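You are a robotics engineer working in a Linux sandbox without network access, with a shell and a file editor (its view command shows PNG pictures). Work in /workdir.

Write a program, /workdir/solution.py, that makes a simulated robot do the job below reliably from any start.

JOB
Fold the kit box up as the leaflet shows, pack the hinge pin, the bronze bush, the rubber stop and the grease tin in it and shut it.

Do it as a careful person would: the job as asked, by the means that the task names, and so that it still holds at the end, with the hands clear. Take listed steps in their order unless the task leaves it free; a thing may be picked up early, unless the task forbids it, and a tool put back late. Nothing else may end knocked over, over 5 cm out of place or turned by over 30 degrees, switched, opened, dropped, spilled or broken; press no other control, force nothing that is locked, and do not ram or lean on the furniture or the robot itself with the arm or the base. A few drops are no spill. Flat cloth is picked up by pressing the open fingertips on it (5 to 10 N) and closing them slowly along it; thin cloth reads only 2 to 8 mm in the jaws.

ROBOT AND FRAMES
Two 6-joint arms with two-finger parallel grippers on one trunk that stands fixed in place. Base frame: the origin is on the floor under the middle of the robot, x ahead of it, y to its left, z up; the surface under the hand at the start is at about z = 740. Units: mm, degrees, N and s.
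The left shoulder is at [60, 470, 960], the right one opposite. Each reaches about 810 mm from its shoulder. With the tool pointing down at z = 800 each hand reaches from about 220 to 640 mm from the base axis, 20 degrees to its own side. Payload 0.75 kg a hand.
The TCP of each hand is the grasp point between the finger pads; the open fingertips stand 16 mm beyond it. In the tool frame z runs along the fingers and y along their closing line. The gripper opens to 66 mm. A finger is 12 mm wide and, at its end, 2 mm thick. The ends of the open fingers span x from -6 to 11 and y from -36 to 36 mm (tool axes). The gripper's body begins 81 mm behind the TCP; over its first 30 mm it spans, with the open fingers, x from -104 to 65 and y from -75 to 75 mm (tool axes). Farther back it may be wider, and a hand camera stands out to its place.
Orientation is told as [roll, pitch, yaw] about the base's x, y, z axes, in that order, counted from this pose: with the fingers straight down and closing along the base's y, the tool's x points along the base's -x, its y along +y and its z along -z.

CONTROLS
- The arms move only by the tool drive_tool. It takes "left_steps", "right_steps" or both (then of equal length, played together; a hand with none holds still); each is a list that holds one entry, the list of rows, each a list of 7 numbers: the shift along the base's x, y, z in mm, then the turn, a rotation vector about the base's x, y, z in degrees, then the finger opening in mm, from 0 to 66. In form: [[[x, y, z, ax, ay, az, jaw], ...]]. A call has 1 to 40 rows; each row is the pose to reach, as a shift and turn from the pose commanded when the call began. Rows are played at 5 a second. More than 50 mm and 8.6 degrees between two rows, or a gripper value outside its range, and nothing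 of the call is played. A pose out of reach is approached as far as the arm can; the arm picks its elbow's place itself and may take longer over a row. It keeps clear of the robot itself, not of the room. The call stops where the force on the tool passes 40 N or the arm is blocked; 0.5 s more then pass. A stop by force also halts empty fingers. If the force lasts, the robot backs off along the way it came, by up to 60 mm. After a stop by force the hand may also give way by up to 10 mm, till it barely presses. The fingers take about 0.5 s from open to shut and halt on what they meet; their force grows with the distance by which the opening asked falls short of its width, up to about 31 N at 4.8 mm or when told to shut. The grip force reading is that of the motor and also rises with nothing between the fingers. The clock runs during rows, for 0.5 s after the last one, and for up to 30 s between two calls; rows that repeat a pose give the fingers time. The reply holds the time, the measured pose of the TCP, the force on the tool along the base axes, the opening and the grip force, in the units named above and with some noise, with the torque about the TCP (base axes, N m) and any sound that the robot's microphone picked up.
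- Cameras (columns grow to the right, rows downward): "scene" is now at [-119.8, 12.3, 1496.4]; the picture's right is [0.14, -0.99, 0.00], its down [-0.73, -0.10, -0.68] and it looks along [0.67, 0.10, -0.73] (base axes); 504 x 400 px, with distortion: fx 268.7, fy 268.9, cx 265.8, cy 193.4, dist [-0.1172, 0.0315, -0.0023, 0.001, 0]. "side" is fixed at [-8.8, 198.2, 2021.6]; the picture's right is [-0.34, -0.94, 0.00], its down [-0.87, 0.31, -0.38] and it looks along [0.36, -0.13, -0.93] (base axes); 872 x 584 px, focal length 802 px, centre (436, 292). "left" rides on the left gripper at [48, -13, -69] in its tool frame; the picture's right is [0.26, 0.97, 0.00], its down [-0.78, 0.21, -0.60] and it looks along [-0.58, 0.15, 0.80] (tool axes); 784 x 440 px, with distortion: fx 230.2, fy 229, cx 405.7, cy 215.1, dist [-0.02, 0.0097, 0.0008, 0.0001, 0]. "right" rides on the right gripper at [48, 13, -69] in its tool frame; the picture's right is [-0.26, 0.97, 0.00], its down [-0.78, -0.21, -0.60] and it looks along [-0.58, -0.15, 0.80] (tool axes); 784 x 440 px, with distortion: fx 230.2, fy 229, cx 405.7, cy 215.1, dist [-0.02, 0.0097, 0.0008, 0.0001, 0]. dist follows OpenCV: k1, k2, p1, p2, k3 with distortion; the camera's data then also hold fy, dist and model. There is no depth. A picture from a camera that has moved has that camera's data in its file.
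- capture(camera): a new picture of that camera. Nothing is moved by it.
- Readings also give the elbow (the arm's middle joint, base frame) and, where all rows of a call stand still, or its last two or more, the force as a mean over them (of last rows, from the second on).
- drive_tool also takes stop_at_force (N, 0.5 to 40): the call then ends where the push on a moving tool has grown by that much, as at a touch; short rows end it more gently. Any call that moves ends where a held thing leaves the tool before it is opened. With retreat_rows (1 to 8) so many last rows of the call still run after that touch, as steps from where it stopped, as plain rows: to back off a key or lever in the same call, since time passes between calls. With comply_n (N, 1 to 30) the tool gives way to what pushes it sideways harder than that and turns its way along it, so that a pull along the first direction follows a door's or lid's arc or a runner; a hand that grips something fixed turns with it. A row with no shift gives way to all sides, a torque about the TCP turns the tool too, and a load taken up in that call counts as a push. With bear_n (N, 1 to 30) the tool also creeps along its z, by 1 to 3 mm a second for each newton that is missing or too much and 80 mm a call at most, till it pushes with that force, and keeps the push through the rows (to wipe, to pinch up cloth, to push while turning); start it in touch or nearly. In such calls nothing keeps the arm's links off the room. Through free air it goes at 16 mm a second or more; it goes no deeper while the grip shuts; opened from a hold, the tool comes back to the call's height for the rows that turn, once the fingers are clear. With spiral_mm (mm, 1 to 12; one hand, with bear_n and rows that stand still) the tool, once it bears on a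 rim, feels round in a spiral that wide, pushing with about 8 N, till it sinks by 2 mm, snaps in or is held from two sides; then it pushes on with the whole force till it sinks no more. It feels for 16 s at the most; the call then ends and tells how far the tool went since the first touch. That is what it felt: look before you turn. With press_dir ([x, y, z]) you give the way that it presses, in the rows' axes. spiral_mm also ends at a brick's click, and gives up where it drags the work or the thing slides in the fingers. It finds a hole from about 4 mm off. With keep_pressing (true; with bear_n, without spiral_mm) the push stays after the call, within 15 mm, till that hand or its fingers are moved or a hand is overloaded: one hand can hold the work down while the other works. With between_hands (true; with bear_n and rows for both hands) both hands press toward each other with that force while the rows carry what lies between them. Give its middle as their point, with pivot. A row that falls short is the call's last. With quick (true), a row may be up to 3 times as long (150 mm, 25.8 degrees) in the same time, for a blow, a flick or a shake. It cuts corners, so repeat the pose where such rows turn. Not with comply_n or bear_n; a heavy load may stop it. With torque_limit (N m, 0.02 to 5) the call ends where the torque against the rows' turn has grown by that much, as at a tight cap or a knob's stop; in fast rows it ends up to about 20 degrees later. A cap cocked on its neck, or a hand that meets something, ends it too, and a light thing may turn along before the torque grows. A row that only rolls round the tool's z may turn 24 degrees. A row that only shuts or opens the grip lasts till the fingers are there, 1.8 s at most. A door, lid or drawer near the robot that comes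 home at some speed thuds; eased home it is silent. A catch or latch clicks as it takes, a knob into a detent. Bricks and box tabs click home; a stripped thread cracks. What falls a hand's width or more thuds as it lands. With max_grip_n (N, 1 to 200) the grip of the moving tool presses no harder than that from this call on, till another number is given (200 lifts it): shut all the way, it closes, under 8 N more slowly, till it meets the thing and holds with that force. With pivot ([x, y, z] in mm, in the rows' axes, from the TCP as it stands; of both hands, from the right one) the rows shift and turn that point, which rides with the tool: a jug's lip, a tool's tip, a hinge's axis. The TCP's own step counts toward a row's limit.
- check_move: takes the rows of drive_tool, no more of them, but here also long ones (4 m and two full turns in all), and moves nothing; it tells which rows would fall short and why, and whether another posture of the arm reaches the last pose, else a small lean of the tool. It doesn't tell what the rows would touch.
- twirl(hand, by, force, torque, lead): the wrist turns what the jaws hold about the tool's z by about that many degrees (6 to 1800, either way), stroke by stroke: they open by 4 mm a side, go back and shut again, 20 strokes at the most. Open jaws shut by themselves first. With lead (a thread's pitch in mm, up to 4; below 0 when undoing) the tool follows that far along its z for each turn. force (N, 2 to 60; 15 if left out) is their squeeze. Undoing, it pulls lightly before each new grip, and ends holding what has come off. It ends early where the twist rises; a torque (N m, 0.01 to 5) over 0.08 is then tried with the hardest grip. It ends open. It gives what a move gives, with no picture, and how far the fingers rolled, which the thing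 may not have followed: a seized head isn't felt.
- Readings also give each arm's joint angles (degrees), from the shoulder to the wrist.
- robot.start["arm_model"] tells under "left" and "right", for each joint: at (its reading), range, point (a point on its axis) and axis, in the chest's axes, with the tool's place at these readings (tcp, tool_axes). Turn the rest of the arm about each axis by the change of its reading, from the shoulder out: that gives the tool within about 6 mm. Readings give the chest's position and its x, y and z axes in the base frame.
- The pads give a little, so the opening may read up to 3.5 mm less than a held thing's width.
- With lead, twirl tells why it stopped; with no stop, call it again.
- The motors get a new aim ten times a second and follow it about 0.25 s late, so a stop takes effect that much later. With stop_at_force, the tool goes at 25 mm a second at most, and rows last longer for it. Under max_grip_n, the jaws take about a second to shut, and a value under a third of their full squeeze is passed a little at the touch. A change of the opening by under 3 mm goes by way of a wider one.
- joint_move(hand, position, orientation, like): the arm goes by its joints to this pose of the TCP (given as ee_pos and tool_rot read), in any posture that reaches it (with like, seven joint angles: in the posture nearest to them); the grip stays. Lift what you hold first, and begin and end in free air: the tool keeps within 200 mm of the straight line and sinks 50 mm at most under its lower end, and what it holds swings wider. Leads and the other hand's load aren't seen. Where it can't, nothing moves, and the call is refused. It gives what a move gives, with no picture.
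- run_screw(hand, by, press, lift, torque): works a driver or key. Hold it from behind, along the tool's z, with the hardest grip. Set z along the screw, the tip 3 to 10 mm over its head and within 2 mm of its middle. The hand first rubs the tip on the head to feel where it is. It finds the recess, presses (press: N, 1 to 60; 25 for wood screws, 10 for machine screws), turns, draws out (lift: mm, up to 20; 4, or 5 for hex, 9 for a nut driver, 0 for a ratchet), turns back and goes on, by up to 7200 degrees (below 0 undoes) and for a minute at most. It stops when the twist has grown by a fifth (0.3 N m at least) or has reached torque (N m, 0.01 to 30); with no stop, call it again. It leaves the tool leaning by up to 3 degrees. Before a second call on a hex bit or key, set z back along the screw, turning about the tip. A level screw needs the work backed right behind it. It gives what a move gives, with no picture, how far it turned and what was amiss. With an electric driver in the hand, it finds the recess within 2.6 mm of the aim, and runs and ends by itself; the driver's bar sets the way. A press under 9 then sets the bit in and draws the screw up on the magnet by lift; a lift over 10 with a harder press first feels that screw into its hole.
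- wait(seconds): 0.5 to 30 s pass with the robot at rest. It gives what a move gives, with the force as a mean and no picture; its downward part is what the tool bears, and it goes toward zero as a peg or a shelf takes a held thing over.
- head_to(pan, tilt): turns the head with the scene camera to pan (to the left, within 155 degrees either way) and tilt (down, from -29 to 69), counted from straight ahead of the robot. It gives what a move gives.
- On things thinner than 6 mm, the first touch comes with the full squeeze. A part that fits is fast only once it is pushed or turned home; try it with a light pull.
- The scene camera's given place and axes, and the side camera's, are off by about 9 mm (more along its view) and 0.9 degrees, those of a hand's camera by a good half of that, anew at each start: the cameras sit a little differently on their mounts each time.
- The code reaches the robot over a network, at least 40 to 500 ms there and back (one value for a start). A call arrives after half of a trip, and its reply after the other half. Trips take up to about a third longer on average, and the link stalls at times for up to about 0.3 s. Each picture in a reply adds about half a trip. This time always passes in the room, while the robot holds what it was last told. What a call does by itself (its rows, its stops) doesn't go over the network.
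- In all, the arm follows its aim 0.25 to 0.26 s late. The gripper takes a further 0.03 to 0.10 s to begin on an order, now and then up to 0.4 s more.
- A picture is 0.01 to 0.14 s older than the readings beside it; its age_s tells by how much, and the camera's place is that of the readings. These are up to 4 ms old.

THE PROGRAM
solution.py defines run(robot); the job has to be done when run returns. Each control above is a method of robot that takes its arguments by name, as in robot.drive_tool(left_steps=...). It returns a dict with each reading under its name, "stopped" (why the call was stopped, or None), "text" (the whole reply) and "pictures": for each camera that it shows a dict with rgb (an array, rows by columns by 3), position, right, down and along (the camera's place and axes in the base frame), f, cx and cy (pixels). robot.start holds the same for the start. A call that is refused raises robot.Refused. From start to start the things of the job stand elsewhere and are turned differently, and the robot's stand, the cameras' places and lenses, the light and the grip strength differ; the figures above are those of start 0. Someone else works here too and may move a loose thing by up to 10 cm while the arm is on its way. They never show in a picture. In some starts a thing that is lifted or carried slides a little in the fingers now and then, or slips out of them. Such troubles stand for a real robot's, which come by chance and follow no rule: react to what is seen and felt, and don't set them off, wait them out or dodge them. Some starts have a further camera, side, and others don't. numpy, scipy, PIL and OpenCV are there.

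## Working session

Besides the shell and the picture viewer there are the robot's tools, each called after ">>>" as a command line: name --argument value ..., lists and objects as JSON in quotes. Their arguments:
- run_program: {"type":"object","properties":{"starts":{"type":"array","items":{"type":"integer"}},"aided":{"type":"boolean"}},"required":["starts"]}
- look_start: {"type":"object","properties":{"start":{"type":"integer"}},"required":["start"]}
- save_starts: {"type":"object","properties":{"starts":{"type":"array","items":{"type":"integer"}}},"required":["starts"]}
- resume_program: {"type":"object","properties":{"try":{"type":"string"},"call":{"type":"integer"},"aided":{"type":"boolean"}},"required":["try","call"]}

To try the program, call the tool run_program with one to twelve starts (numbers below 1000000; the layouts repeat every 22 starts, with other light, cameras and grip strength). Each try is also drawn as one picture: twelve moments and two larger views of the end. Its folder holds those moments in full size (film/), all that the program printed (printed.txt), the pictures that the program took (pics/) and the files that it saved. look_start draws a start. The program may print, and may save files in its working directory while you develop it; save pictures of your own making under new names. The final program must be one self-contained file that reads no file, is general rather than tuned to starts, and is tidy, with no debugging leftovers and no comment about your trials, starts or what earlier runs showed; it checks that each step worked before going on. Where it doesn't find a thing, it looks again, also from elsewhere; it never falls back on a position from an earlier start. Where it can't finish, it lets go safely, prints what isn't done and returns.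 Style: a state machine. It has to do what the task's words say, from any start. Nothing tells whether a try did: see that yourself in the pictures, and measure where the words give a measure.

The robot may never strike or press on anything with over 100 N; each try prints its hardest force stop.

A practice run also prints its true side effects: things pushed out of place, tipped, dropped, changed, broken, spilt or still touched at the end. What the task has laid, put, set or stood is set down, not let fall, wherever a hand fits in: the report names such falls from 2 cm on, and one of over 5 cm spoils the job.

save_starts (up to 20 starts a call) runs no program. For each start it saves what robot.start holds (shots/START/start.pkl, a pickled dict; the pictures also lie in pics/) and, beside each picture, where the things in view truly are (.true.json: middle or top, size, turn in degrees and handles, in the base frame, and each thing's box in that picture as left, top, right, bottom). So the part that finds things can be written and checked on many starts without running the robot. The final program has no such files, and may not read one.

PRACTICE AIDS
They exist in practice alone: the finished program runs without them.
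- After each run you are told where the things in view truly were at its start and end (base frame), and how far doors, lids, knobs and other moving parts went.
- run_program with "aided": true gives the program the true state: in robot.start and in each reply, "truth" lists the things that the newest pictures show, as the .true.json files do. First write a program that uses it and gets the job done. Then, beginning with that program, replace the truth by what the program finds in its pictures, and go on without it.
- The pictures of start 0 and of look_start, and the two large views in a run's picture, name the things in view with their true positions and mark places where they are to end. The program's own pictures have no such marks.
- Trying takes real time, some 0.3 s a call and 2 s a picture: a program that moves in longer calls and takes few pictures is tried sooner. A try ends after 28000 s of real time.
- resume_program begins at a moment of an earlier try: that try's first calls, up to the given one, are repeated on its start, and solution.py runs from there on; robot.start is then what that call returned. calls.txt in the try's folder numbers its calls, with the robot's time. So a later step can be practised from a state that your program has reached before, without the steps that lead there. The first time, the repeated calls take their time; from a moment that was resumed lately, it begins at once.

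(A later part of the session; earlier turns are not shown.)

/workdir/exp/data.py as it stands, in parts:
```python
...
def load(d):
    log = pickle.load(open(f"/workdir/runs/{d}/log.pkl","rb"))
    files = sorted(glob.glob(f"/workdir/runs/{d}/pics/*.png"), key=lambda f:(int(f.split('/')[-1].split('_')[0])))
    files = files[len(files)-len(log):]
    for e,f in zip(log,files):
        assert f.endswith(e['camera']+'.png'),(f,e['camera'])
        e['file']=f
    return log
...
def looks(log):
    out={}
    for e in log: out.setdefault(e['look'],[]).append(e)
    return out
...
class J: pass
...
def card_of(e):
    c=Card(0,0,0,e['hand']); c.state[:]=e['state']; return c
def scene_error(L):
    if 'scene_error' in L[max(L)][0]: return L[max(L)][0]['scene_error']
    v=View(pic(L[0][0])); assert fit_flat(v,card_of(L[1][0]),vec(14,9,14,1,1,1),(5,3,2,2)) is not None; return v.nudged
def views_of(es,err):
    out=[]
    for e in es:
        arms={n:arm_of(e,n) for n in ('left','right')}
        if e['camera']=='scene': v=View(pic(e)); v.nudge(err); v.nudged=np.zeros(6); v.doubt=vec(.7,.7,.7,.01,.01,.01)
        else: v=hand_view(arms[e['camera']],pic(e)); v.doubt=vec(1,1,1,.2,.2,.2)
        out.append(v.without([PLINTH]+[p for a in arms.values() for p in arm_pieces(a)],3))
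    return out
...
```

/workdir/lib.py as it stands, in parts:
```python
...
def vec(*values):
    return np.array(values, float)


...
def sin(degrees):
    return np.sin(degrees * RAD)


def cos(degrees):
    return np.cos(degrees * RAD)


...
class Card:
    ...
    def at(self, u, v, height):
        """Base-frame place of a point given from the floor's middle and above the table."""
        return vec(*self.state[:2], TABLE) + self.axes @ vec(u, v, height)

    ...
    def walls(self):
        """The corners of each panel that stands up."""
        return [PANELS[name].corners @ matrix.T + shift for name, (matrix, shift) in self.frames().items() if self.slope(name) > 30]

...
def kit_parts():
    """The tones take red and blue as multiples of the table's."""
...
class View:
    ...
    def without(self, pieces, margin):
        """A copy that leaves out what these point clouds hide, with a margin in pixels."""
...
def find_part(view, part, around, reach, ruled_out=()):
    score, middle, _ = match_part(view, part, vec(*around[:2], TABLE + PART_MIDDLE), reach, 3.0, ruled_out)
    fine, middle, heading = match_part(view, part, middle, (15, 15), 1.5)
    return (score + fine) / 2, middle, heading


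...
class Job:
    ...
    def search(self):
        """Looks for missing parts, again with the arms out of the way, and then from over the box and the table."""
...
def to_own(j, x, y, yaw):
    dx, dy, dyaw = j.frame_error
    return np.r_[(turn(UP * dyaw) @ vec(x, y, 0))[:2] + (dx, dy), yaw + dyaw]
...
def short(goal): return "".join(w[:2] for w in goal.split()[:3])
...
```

View /tmp/a.png

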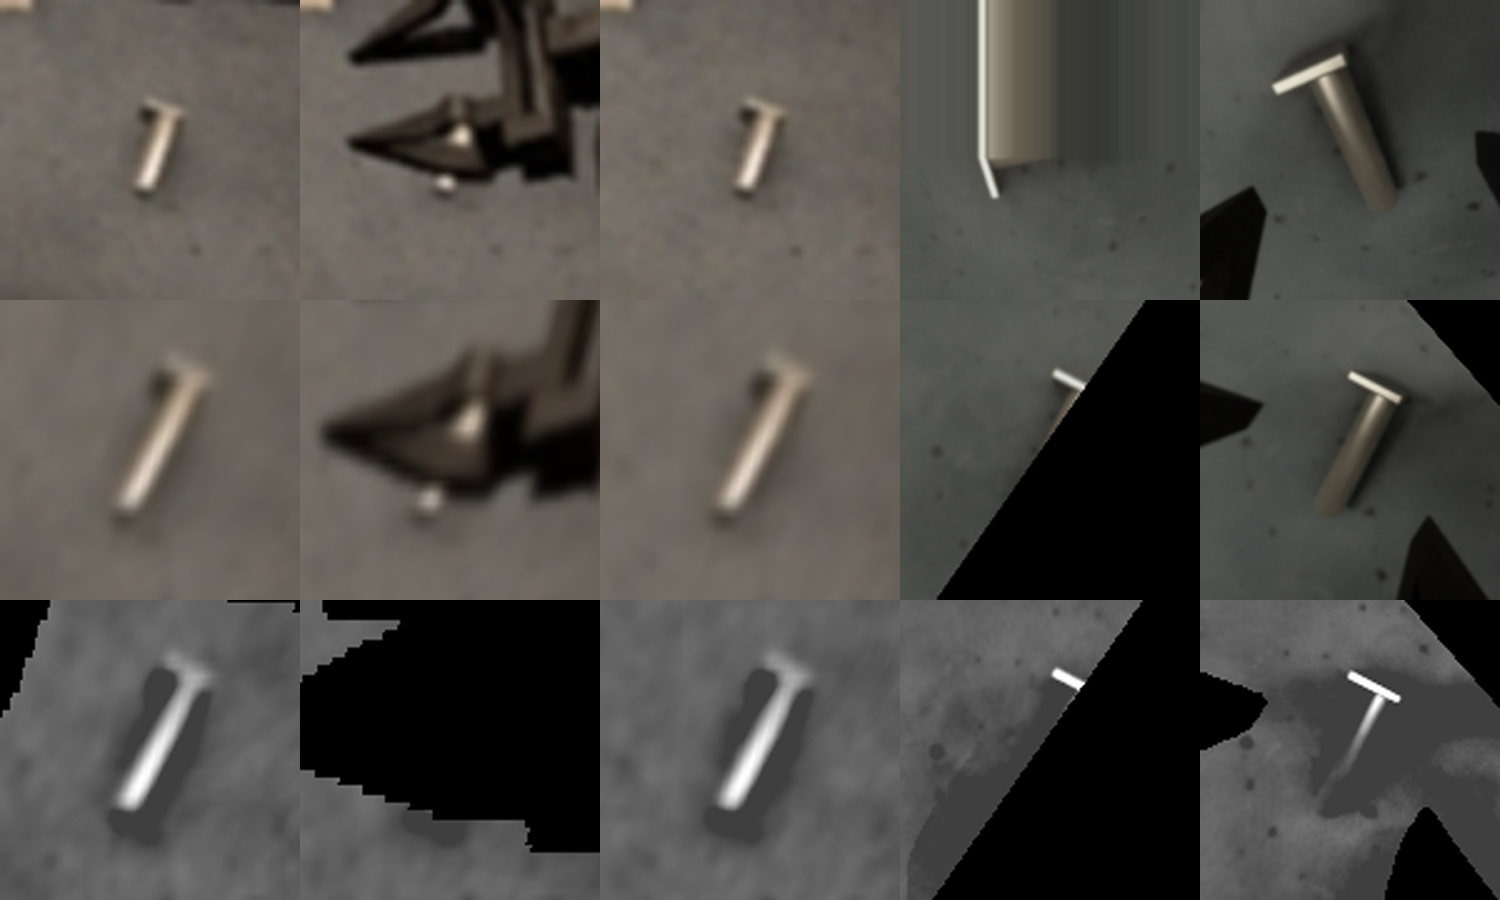

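```bash
cd /workdir && cp -r src bak/src_056 && cat sub.py && cd exp && cat > t19.py <<'E'
# hover views: true near score vs. false near score at empty places
from data import *
import os
from multiprocessing import Pool
def one(d):
    L=looks(load(d)); err=scene_error(L); out=[]; rng=np.random.default_rng(0)
    for k,es in L.items():
        e=es[0]; parts=[p for p in kit_parts() if short(p.name+' packed')==(e['tag'] or 'x')[:-1]]
        if not parts or e['camera']=='scene': continue
        p=parts[0]; t=e['true'].get(p.name)
        if not t or t['centre'][2]>752: continue
        j=J(); j.frame_error=e['frame_error']; at=to_own(j,*t['centre'][:2],t['yaw']); v=views_of(es[:1],err)[0].without(card_of(e).walls(),1)
        if np.linalg.norm(v.eye[:2]-at[:2])>130: continue
        fs=[]
        for a in range(0,360,60):
            f=at+vec(cos(a),sin(a),0)*rng.uniform(30,80); s,m,h=find_part(v,p,f,(9,9))
            if np.linalg.norm((m-f)[:2])<20 and np.linalg.norm((m-at)[:2])>14: fs.append(s)
        out.append((p.name,find_part(v,p,at,(9,9))[0],fs))
    return out
if __name__=='__main__':
    R=sum(Pool(2).map(one,[d for d in sorted(os.listdir('../runs')) if re.search(sys.argv[1],d)]),[])
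    for p in kit_parts():
        r=[x for x in R if x[0]==p.name]; t=np.array([x[1] for x in r]); f=np.array(sum([x[2] for x in r],[]))
        print(p.name,len(t),'true',(100*np.sort(t)[:6]).round(),'false',len(f),(100*np.percentile(f,(50,90,97,100))).round())
E
python3 t19.py '^05[346]'
```

```text
def sub(f,a,b):
    s=open(f).read(); assert a in s,a; open(f,'w').write(s.replace(a,b))
def between(f,a,b,new):
    s=open(f).read(); i=s.index(a); k=s.index(b,i+1) if b else len(s); open(f,'w').write(s[:i]+new+s[k:])
hinge pin 32 true [53. 61. 73. 73. 76. 78.] false 76 [21. 44. 53. 63.]
bronze bush 28 true [88. 90. 90. 91. 94. 95.] false 33 [ 0. 17. 19. 27.]
rubber stop 25 true [84. 86. 89. 89. 90. 90.] false 47 [10. 43. 49. 51.]
grease tin 29 true [62. 67. 72. 77. 77. 85.] false 117 [ 4. 12. 18. 22.]
```

```bash
cd /workdir && cat src/10_arm.py src/20_card.py
```

```text
# ---------------------------------------------------------------- arms

TIP = vec(4.1, 0, 16)
UPPER_ARM, FOREARM, HAND_LENGTH = np.hypot(59.55, 300), 300.0, 199.7
LINKS = np.array([[0, 0, 0], [59.55, 0, 300], [200, 0, 0], [100, 0, 0], [105, 0, 0], [94.7, 0, 0]])
FLANGE = np.array([[0, 0, 1], [0, 1, 0], [-1, 0, 0.0]])
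DOWNWARD = np.diag([-1.0, 1, -1])
JOINT_RANGE = np.array([[-175, -104, 2, -175, -105, -175], [175, 70, 178, 175, 126, 175.0]])
FRICTION = vec(0.2, 0.62, 0.42, 0.11, 0.1, 0.3)
SAG = vec(0, 0.135, 0.16, 0.4, 0.3, 0)
STIFFNESS = vec(45, 260, 230, 55, 40, 15) * 1000 * RAD


class Pose:
    """Place of the point midway between the fingertips, the tool's axes, the jaw opening and the force to exert."""

    def __init__(self, tip, axes, jaw, push=(0, 0, 0)):
        self.tip, self.axes, self.jaw, self.push = np.asarray(tip, float), axes, float(jaw), np.asarray(push, float)

    @property
    def tcp(self):
        return self.tip - self.axes @ TIP

    def shifted(self, by):
        return Pose(self.tip + by, self.axes, self.jaw, self.push)

    def with_jaw(self, jaw):
        return Pose(self.tip, self.axes, jaw, self.push)

    def pushing(self, push=(0, 0, 0)):
        return Pose(self.tip, self.axes, self.jaw, push)

    def toward(self, other, part):
        swing = rotvec(other.axes @ self.axes.T)
        return Pose(self.tip + part * (other.tip - self.tip), turn(swing * part) @ self.axes,
                    self.jaw + part * (other.jaw - self.jaw), self.push + part * (other.push - self.push))


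def tool_axes(along, camera_side):
    """Tool axes with the fingers pointing `along` and the hand camera toward `camera_side`."""
    z = unit(along)
    y = unit(np.cross(z, camera_side))
    return np.stack([np.cross(y, z), y, z], 1)


class Arm:
    """Kinematics of one arm, and what is known of the errors of its readings."""

    def __init__(self, name, reply):
        self.name, self.side = name, 1 if name == "left" else -1
        self.shoulder = vec(60, 470 * self.side, 960)
        self.errors = np.zeros(18)
        self.mount_error = np.zeros(6)
        self.sliding = np.zeros(6)
        self.lag = np.zeros(6)
        self.read(reply)
        self.aim = self.joints.copy()
        self.command = self.goal = pose = self.pose
        picture = reply["pictures"][name]
        self.mount = (pose.axes.T @ (picture["position"] - pose.tcp),
                      pose.axes.T @ np.stack([picture[k] for k in ("right", "down", "along")], 1))

    def read(self, reply):
        axes = Rotation.from_euler("xyz", reply[self.name + "_tool_rot"], degrees=True).as_matrix() * vec(-1, 1, -1)
        self.joints = self.solve(Pose(reply[self.name + "_ee_pos"] + axes @ TIP, axes, 0))
        self.opening = reply[self.name + "_opening"]
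        self.force = np.array(reply.get(self.name + "_mean force", reply[self.name + "_ft_force"]))

    def chain(self, q):
        """Points on and directions of the joint axes, then the TCP and the tool's axes."""
        s = self.side
        local = np.array([[0, 0, -s], [0, 1, 0], [0, 1, 0], [-s, 0, 0], [0, 1, 0], [-s, 0, 0.0]])
        frame, at, points, axes = np.eye(3), self.shoulder, [], []
        for axis, angle, link in zip(local, q - vec(0, 0, 90, 0, 0, 0), LINKS):
            points.append(at)
            axes.append(frame @ axis)
            frame = frame @ turn(axis * angle)
            at = at + frame @ link
        return np.array(points), np.array(axes), at, frame @ FLANGE

    def pose_at(self, q, jaw):
        tcp, axes = self.chain(q)[2:]
        return Pose(tcp + axes @ TIP, axes, jaw)

    def solve(self, pose):
        """Joint angles for a pose; one beyond reach gives the stretched arm."""
        wrist = pose.tcp - HAND_LENGTH * pose.axes[:, 2] - self.shoulder
        span = np.linalg.norm(wrist)
        heading = np.arctan2(wrist[1], wrist[0]) / RAD
        at_shoulder = np.arccos(min(1, (UPPER_ARM ** 2 + span ** 2 - FOREARM ** 2) / (2 * UPPER_ARM * span)))
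        at_elbow = np.arccos(max(-1, (UPPER_ARM ** 2 + FOREARM ** 2 - span ** 2) / (2 * UPPER_ARM * FOREARM)))
        crook = np.arctan2(300, 59.55)
        lift = (crook - np.arcsin(wrist[2] / span) - at_shoulder) / RAD
        bend = 270 - (crook + at_elbow) / RAD
        m = (turn(UP * heading) @ turn([0, lift + bend - 90, 0])).T @ pose.axes @ FLANGE.T
        return vec(-self.side * heading, lift, bend, -self.side * np.arctan2(m[1, 0], -m[2, 0]) / RAD,
                   np.arccos(np.clip(m[0, 0], -1, 1)) / RAD, -self.side * np.arctan2(m[0, 1], m[0, 2]) / RAD)

    def room(self, pose):
        """Degrees to spare at the tightest joint, counting a stretched elbow and a straight wrist."""
        q = self.solve(pose)
        return min((q - JOINT_RANGE[0]).min(), (JOINT_RANGE[1] - q).min(), (q[2] - 18) / 2, q[4] - 8)

    def eased(self, pose):
        """The pose, leaned toward the shoulder as far as is needed to reach it."""
        lean = turn(2 * unit(np.cross(UP, self.shoulder - pose.tip)))
        for _ in range(20):
            if self.solve(pose)[2] > 26:
                break
            pose = Pose(pose.tip, lean @ pose.axes, pose.jaw, pose.push)
        return pose

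    def weight(self, q):
        """Torques of the arm's own weight about its joints."""
        points, axes, tcp, tool = self.chain(q)
        hand = points[4] + 0.45 * (tcp - points[4]) - 15 * tool[:, 0]
        torque = np.zeros(6)
        for joints, mass, centre in ((2, 0.8, points[1:3].mean(0)), (4, 0.75, points[[2, 4]].mean(0)), (6, 1.0, hand)):
            moment = np.cross(centre - points[:joints], -0.00981 * mass * UP)
            torque[:joints] += (axes[:joints] * moment).sum(1)
        return torque

    def error_basis(self, q):
        """Joint errors per unit of offset, of play and of bending under the arm's own weight."""
        torque = self.weight(q)
        return np.hstack([np.eye(6), np.diag(np.tanh(torque / 0.08)), np.diag(torque)])

    def true_joints(self, q):
        return q + self.error_basis(q) @ self.errors

    @property
    def pose(self):
        """Where the hand truly is."""
        return self.pose_at(self.true_joints(self.joints), self.opening)

    def levers(self, pose):
        """Joint torques per unit of force at the fingertips."""
        points, axes = self.chain(self.solve(pose))[:2]
        return np.cross(axes, pose.tip - points)

    def command_for(self, pose):
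        """The pose to ask for next, so that the hand truly comes to `pose`."""
        q = self.solve(pose)
        q = q - self.error_basis(q - self.errors[:6]) @ self.errors + self.levers(pose) @ pose.push / STIFFNESS
        self.sliding = np.clip(self.sliding + (q + self.lag - self.aim) / 0.2, -1, 1)
        self.aim, self.goal = q + self.lag, pose
        return self.pose_at(self.aim + FRICTION * self.sliding - SAG * self.weight(q), pose.jaw)

    def halted(self):
        """After a stop the hand is told to stay where it is."""
        self.aim, self.sliding = self.joints + self.lag, np.zeros(6)
        self.command = self.pose_at(self.joints - SAG * self.weight(self.joints), self.goal.jaw)
        self.goal = self.pose.with_jaw(self.goal.jaw)

    def miss(self):
        """The way from where the fingertips are to where they were sent."""
        return self.goal.tip - self.pose.tip

    def force_for(self, way):
        """The force that bends the arm by that way."""
        levers = self.levers(self.goal)
        return np.linalg.solve(levers.T @ (levers * RAD / STIFFNESS[:, None]), way)

    def learn_lag(self, gain):
        """In free air: takes note of how far the joints fell short."""
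        self.lag = np.clip(self.lag + gain * np.clip(self.aim - self.lag - self.joints, -1, 1), -1, 1)


class Body:
    """Moves the two arms along lists of true poses."""

    def __init__(self, robot):
        self.robot = robot
        self.left, self.right = Arm("left", robot.start), Arm("right", robot.start)
        self.arms = (self.left, self.right)
        self.heard, self.load = "", None

    def take(self, reply):
        for arm in self.arms:
            arm.read(reply)
        self.heard += reply["text"]
        SPY.calls.append({a.name: dict(n=SPY.n, t=reply["t"], q=a.joints, aim=a.aim, cmd=a.solve(a.command), s=a.sliding, F=a.force, T=reply[a.name + '_ft_torque'], P=(a.command.tip, a.command.axes), lag=a.lag.copy(), jaw=a.opening) for a in self.arms})  # DEV

    def play(self, tracks, **options):
        """Plays one pose a row for each arm in `tracks`."""
        rows, origin = {arm: [] for arm in tracks}, []
        for i in range(max(map(len, tracks.values()))):
            last = {arm: rows[arm][-1] if rows[arm] else arm.command for arm in tracks}
            ahead = {arm: arm.command_for(track[min(i, len(track) - 1)]) for arm, track in tracks.items()}
            parts = max(steps_between(last[arm], ahead[arm], 45, 8.4) for arm in tracks)
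            origin += [i] * parts
            for arm in tracks:
                rows[arm] += [last[arm].toward(ahead[arm], k / parts) for k in range(1, parts + 1)]
        for first in range(0, len(origin), 40):
            steps = {}
            for arm in tracks:
                chunk, base = rows[arm][first:first + 40], arm.command
                steps[arm.name + "_steps"] = [[np.r_[p.tcp - base.tcp, rotvec(p.axes @ base.axes.T),
                                                     np.clip(p.jaw, 0, 66)].round(3).tolist() for p in chunk]]
                arm.command = chunk[-1]
            reply = self.robot.drive_tool(**steps, **options)
            self.take(reply)
            if reply["stopped"] or "out of reach" in reply["text"]:
                for arm in tracks:
                    arm.halted()
                row = re.search(r"stopped in row (\d+).*left the tool", reply["text"])
                if not row or self.load:
                    raise Trouble(reply["stopped"] or "a pose was out of reach")
                done = origin[first + int(row[1]) - 1]
                return self.play({arm: track[done:] or track[-1:] for arm, track in tracks.items()}, **options)

    def move(self, arm, poses, step=20, rest=1, **options):
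        """Goes through the poses in straight lines, `step` mm a row."""
        self.play({arm: straight(arm.goal, poses, step) + [poses[-1]] * rest}, **options)

    def go(self, arm, pose):
        """Goes through free air by the joints, after which the commanded pose is known exactly."""
        command = arm.command_for(pose)
        angles = Rotation.from_matrix(command.axes @ DOWNWARD).as_euler("xyz", degrees=True)
        self.take(self.robot.joint_move(hand=arm.name, position=command.tcp.tolist(), orientation=angles.tolist()))
        arm.command = command

    def wait(self, seconds):
        self.take(self.robot.wait(seconds=seconds))

    def settle(self, arm, within=2.0):
        """In free air: makes up for what the hand fell short of its goal."""
        for _ in range(4):
            if np.linalg.norm(arm.miss()) < within:
                break
            short = 0.7 * arm.miss()
            arm.command = arm.command.shifted(-short)
            arm.aim = arm.aim - arm.solve(arm.goal) + arm.solve(arm.goal.shifted(-short))
            self.play({arm: [arm.goal]})

    def follow(self, arm, poses, step=6, most=10, only=1):
        """Goes through the poses against what resists, pushing harder as the hand falls behind."""
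        extra = np.zeros(3)
        for pose in poses:
            self.move(arm, [pose.pushing(pose.push + extra)], step, rest=0)
            SPY.trace(arm)  # DEV
            extra = extra + 0.7 * arm.force_for(arm.miss() * only) * only
            extra *= most / max(most, np.linalg.norm(extra))


def steps_between(a, b, step, swing=7.5):
    return max(1, int(np.ceil(np.linalg.norm(b.tip - a.tip) / step)),
               int(np.ceil(np.linalg.norm(rotvec(b.axes @ a.axes.T)) / swing)))


def straight(start, poses, step):
    track = []
    for a, b in zip([start] + poses, poses):
        count = steps_between(a, b, step)
        track += [a.toward(b, k / count) for k in range(1, count + 1)]
    return track


# ---------------------------------------------------------------- the card

HALF = 1.5


def mirrored(half):
    return half + [(-u, v) for u, v in half[::-1]]


def panel_table():
    """Name: (parent, a point of the crease, way from the crease into the panel, outline).

    Flat-card coordinates: u away from the robot, v toward the lid, from the floor's middle."""
    table = {
        "floor": (None, (0, 0), (0, 1), mirrored([(91.5, -76.5), (91.5, 76.5)])),
        "front": ("floor", (0, -76.5), (0, -1), mirrored([(93, -125.5), (93, -76.5)])),
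        "rim": ("front", (0, -125.5), (0, -1), mirrored([(89, -132.5), (89, -125.5)])),
        "inner": ("rim", (0, -132.5), (0, -1), mirrored([(86.5, -178), (89, -132.5)])),
        "back": ("floor", (0, 76.5), (0, 1), mirrored([(91.5, 76.5), (91.5, 125.5)])),
        "lid": ("back", (0, 125.5), (0, 1), mirrored([(88, 125.5), (88, 268.5)])),
        "flap": ("lid", (0, 268.5), (0, 1), mirrored([(83, 268.5), (71, 308.5)])),
    }
    for name, s in (("near", -1), ("far", 1)):
        for part, parent, crease, way, outline in (
                ("side", "floor", (91.5, 0), (1, 0), [(91.5, -73), (141, -73), (141, 73), (91.5, 73)]),
                ("front ear", name + " side", (117, -73), (0, -1),
                 [(95, -133), (129.5, -133), (139.5, -114), (139.5, -73), (95, -73)]),
                ("back ear", name + " side", (117, 73), (0, 1),
                 [(95, 73), (139.5, 73), (139.5, 110), (129.5, 129), (95, 129)]),
                ("wing", "lid", (87, 197), (1, 0),
                 [(87, 131.3), (100, 135.3), (110, 144.5), (119, 158.5), (128.3, 176), (128.3, 246.3), (87, 261.3)])):
            table[f"{name} {part}"] = (parent, (s * crease[0], crease[1]), (s * way[0], way[1]),
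                                       [(s * u, v) for u, v in outline][::s])
    return table


class Panel:
    """One stiff piece of the card, with points along its cut edges."""

    def __init__(self, name, parent, crease, way, outline):
        self.name, self.parent = name, parent
        self.crease, self.way = vec(*crease, 0), vec(*way, 0)
        self.axis = np.cross(self.way, UP)
        self.corners = np.array([(u, v, 0.0) for u, v in outline])
        self.sides = np.roll(self.corners, -1, 0) - self.corners
        self.normals = np.cross(unit(self.sides), UP)
        self.depth, self.width = np.ptp(self.corners @ self.way), np.ptp(self.corners @ self.axis)
        grid = block(*zip(self.corners.min(0), self.corners.max(0)), spacing=12)[::2]
        self.grid = np.vstack([self.corners, grid[self.covers(grid, 0.1)]])

    def covers(self, points, margin=0.0):
        return (points @ self.normals.T - (self.corners * self.normals).sum(1)).max(-1) < margin

    def border(self, spacing):
        points, normals = [], []
        for corner, side, normal in zip(self.corners, self.sides, self.normals):
            length = np.linalg.norm(side)
            for along in np.arange(3, length - 2, spacing):
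                points.append(corner + side * along / length)
                normals.append(normal)
        points, normals = np.array(points), np.array(normals)
        if self.name == "inner":
            points[(normals[:, 1] < -0.9) & (np.abs(np.abs(points[:, 0]) - 50.5) < 17), 1] -= 3
        return points, normals


PANELS = {name: Panel(name, *row) for name, row in panel_table().items()}
CREASES = [name for name in PANELS if name != "floor"]


def card_edges(spacing=4):
    """Points on all panel borders: their panel, place, outward normal and whether they lie on a crease."""
    owner, points, normals, creased = [], [], [], []
    for index, panel in enumerate(PANELS.values()):
        at, out = panel.border(spacing)
        shared = np.zeros(len(at), bool)
        for child in PANELS.values():
            if child.parent == panel.name:
                shared |= child.covers(at + 0.5 * out)
        at, out = at[~shared], out[~shared]
        owner += [index] * len(at)
        points.append(at)
        normals.append(out)
        creased.append((out @ panel.way < -0.99) & (panel.parent is not None))
    return np.array(owner), np.vstack(points), np.vstack(normals), np.concatenate(creased)


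EDGE_OWNER, EDGE_POINTS, EDGE_NORMALS, EDGE_CREASED = card_edges()


class Card:
    """Where the card lies and how far each crease is folded.

    `hand` is -1 with the lid to the right; `fixed` names the creases that the tabs hold."""

    def __init__(self, x, y, yaw, hand):
        self.state = np.r_[x, y, yaw, np.zeros(len(CREASES))]
        self.hand, self.fixed = hand, ()

    def __getitem__(self, crease):
        return self.state[3 + CREASES.index(crease)]

    def __setitem__(self, crease, angle):
        self.state[3 + CREASES.index(crease)] = angle

    def slope(self, panel):
        """The sum of the folds from the floor to a panel."""
        return 0 if panel == "floor" else self[panel] + self.slope(PANELS[panel].parent)

    def is_free(self, crease):
        """Whether a crease can move: it has been folded and is not held."""
        return self[crease] != 0 and crease not in self.fixed

    def folded(self, angles=()):
        """A copy with some creases at other angles."""
        other = copy(self)
        other.state = self.state.copy()
        for crease in set(angles) - set(self.fixed):
            other[crease] = angles[crease]
        return other

    def moved(self, place):
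        other = self.folded()
        other.state[:3] = place
        return other

    def stiffened(self):
        other = self.folded()
        other.fixed = tuple(CREASES)
        return other

    @property
    def axes(self):
        return turn(UP * self.state[2]) * vec(1, self.hand, 1)

    def at(self, u, v, height):
        """Base-frame place of a point given from the floor's middle and above the table."""
        return vec(*self.state[:2], TABLE) + self.axes @ vec(u, v, height)

    def local(self, point):
        return (point - self.at(0, 0, 0)) @ self.axes

    def frames(self):
        """For each panel the (matrix, shift) that takes its flat coordinates to the base frame."""
        frames = {"floor": (self.axes, self.at(0, 0, HALF))}
        for name, angle in zip(CREASES, self.state[3:]):
            panel = PANELS[name]
            matrix, shift = frames[panel.parent]
            fold = turn(panel.axis * angle)
            frames[name] = (matrix @ fold, shift + matrix @ (panel.crease - fold @ panel.crease))
        return frames

    def point(self, name, u, v, lift=0.0):
        matrix, shift = self.frames()[name]
        return matrix @ vec(u, v, lift) + shift

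    def edges(self):
        """Edge points, their outward normals and their panels' face normals in the base frame."""
        matrices, shifts = (np.array(x)[EDGE_OWNER] for x in zip(*self.frames().values()))
        return (np.einsum("nij,nj->ni", matrices, EDGE_POINTS) + shifts,
                np.einsum("nij,nj->ni", matrices, EDGE_NORMALS), matrices[:, :, 2])

    def surface(self):
        return np.vstack([PANELS[name].grid @ matrix.T + shift for name, (matrix, shift) in self.frames().items()])

    def walls(self):
        """The corners of each panel that stands up."""
        return [PANELS[name].corners @ matrix.T + shift for name, (matrix, shift) in self.frames().items() if self.slope(name) > 30]

    def hits(self, eye, points, margin=0.0):
        """Per panel and point: how far beyond the point the sight line meets that panel (inf if not)."""
        rays = points - eye
        distance = np.linalg.norm(rays, axis=1)
        beyond = []
        for name, (matrix, shift) in self.frames().items():
            origin, way = (eye - shift) @ matrix, rays @ matrix
            reach = -origin[2] / (way[:, 2] + 1e-9)
            met = PANELS[name].covers(origin + reach[:, None] * way, margin) & (reach > 0)
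            beyond.append(np.where(met, (reach - 1) * distance, np.inf))
        return np.array(beyond)

    def motions(self, points, owner):
        """How the points move per unit of each state variable."""
        moves = np.zeros((len(self.state), len(points), 3))
        moves[0, :, 0] = moves[1, :, 1] = 1
        moves[2] = np.cross(UP, points - self.at(0, 0, 0)) * RAD
        frames = self.frames()
        for index, name in enumerate(PANELS):
            mine = owner == index
            while name != "floor":
                panel, (matrix, shift) = PANELS[name], frames[name]
                moves[3 + CREASES.index(name), mine] = self.hand * RAD * np.cross(
                    matrix @ panel.axis, points[mine] - matrix @ panel.crease - shift)
                name = panel.parent
        return moves
```

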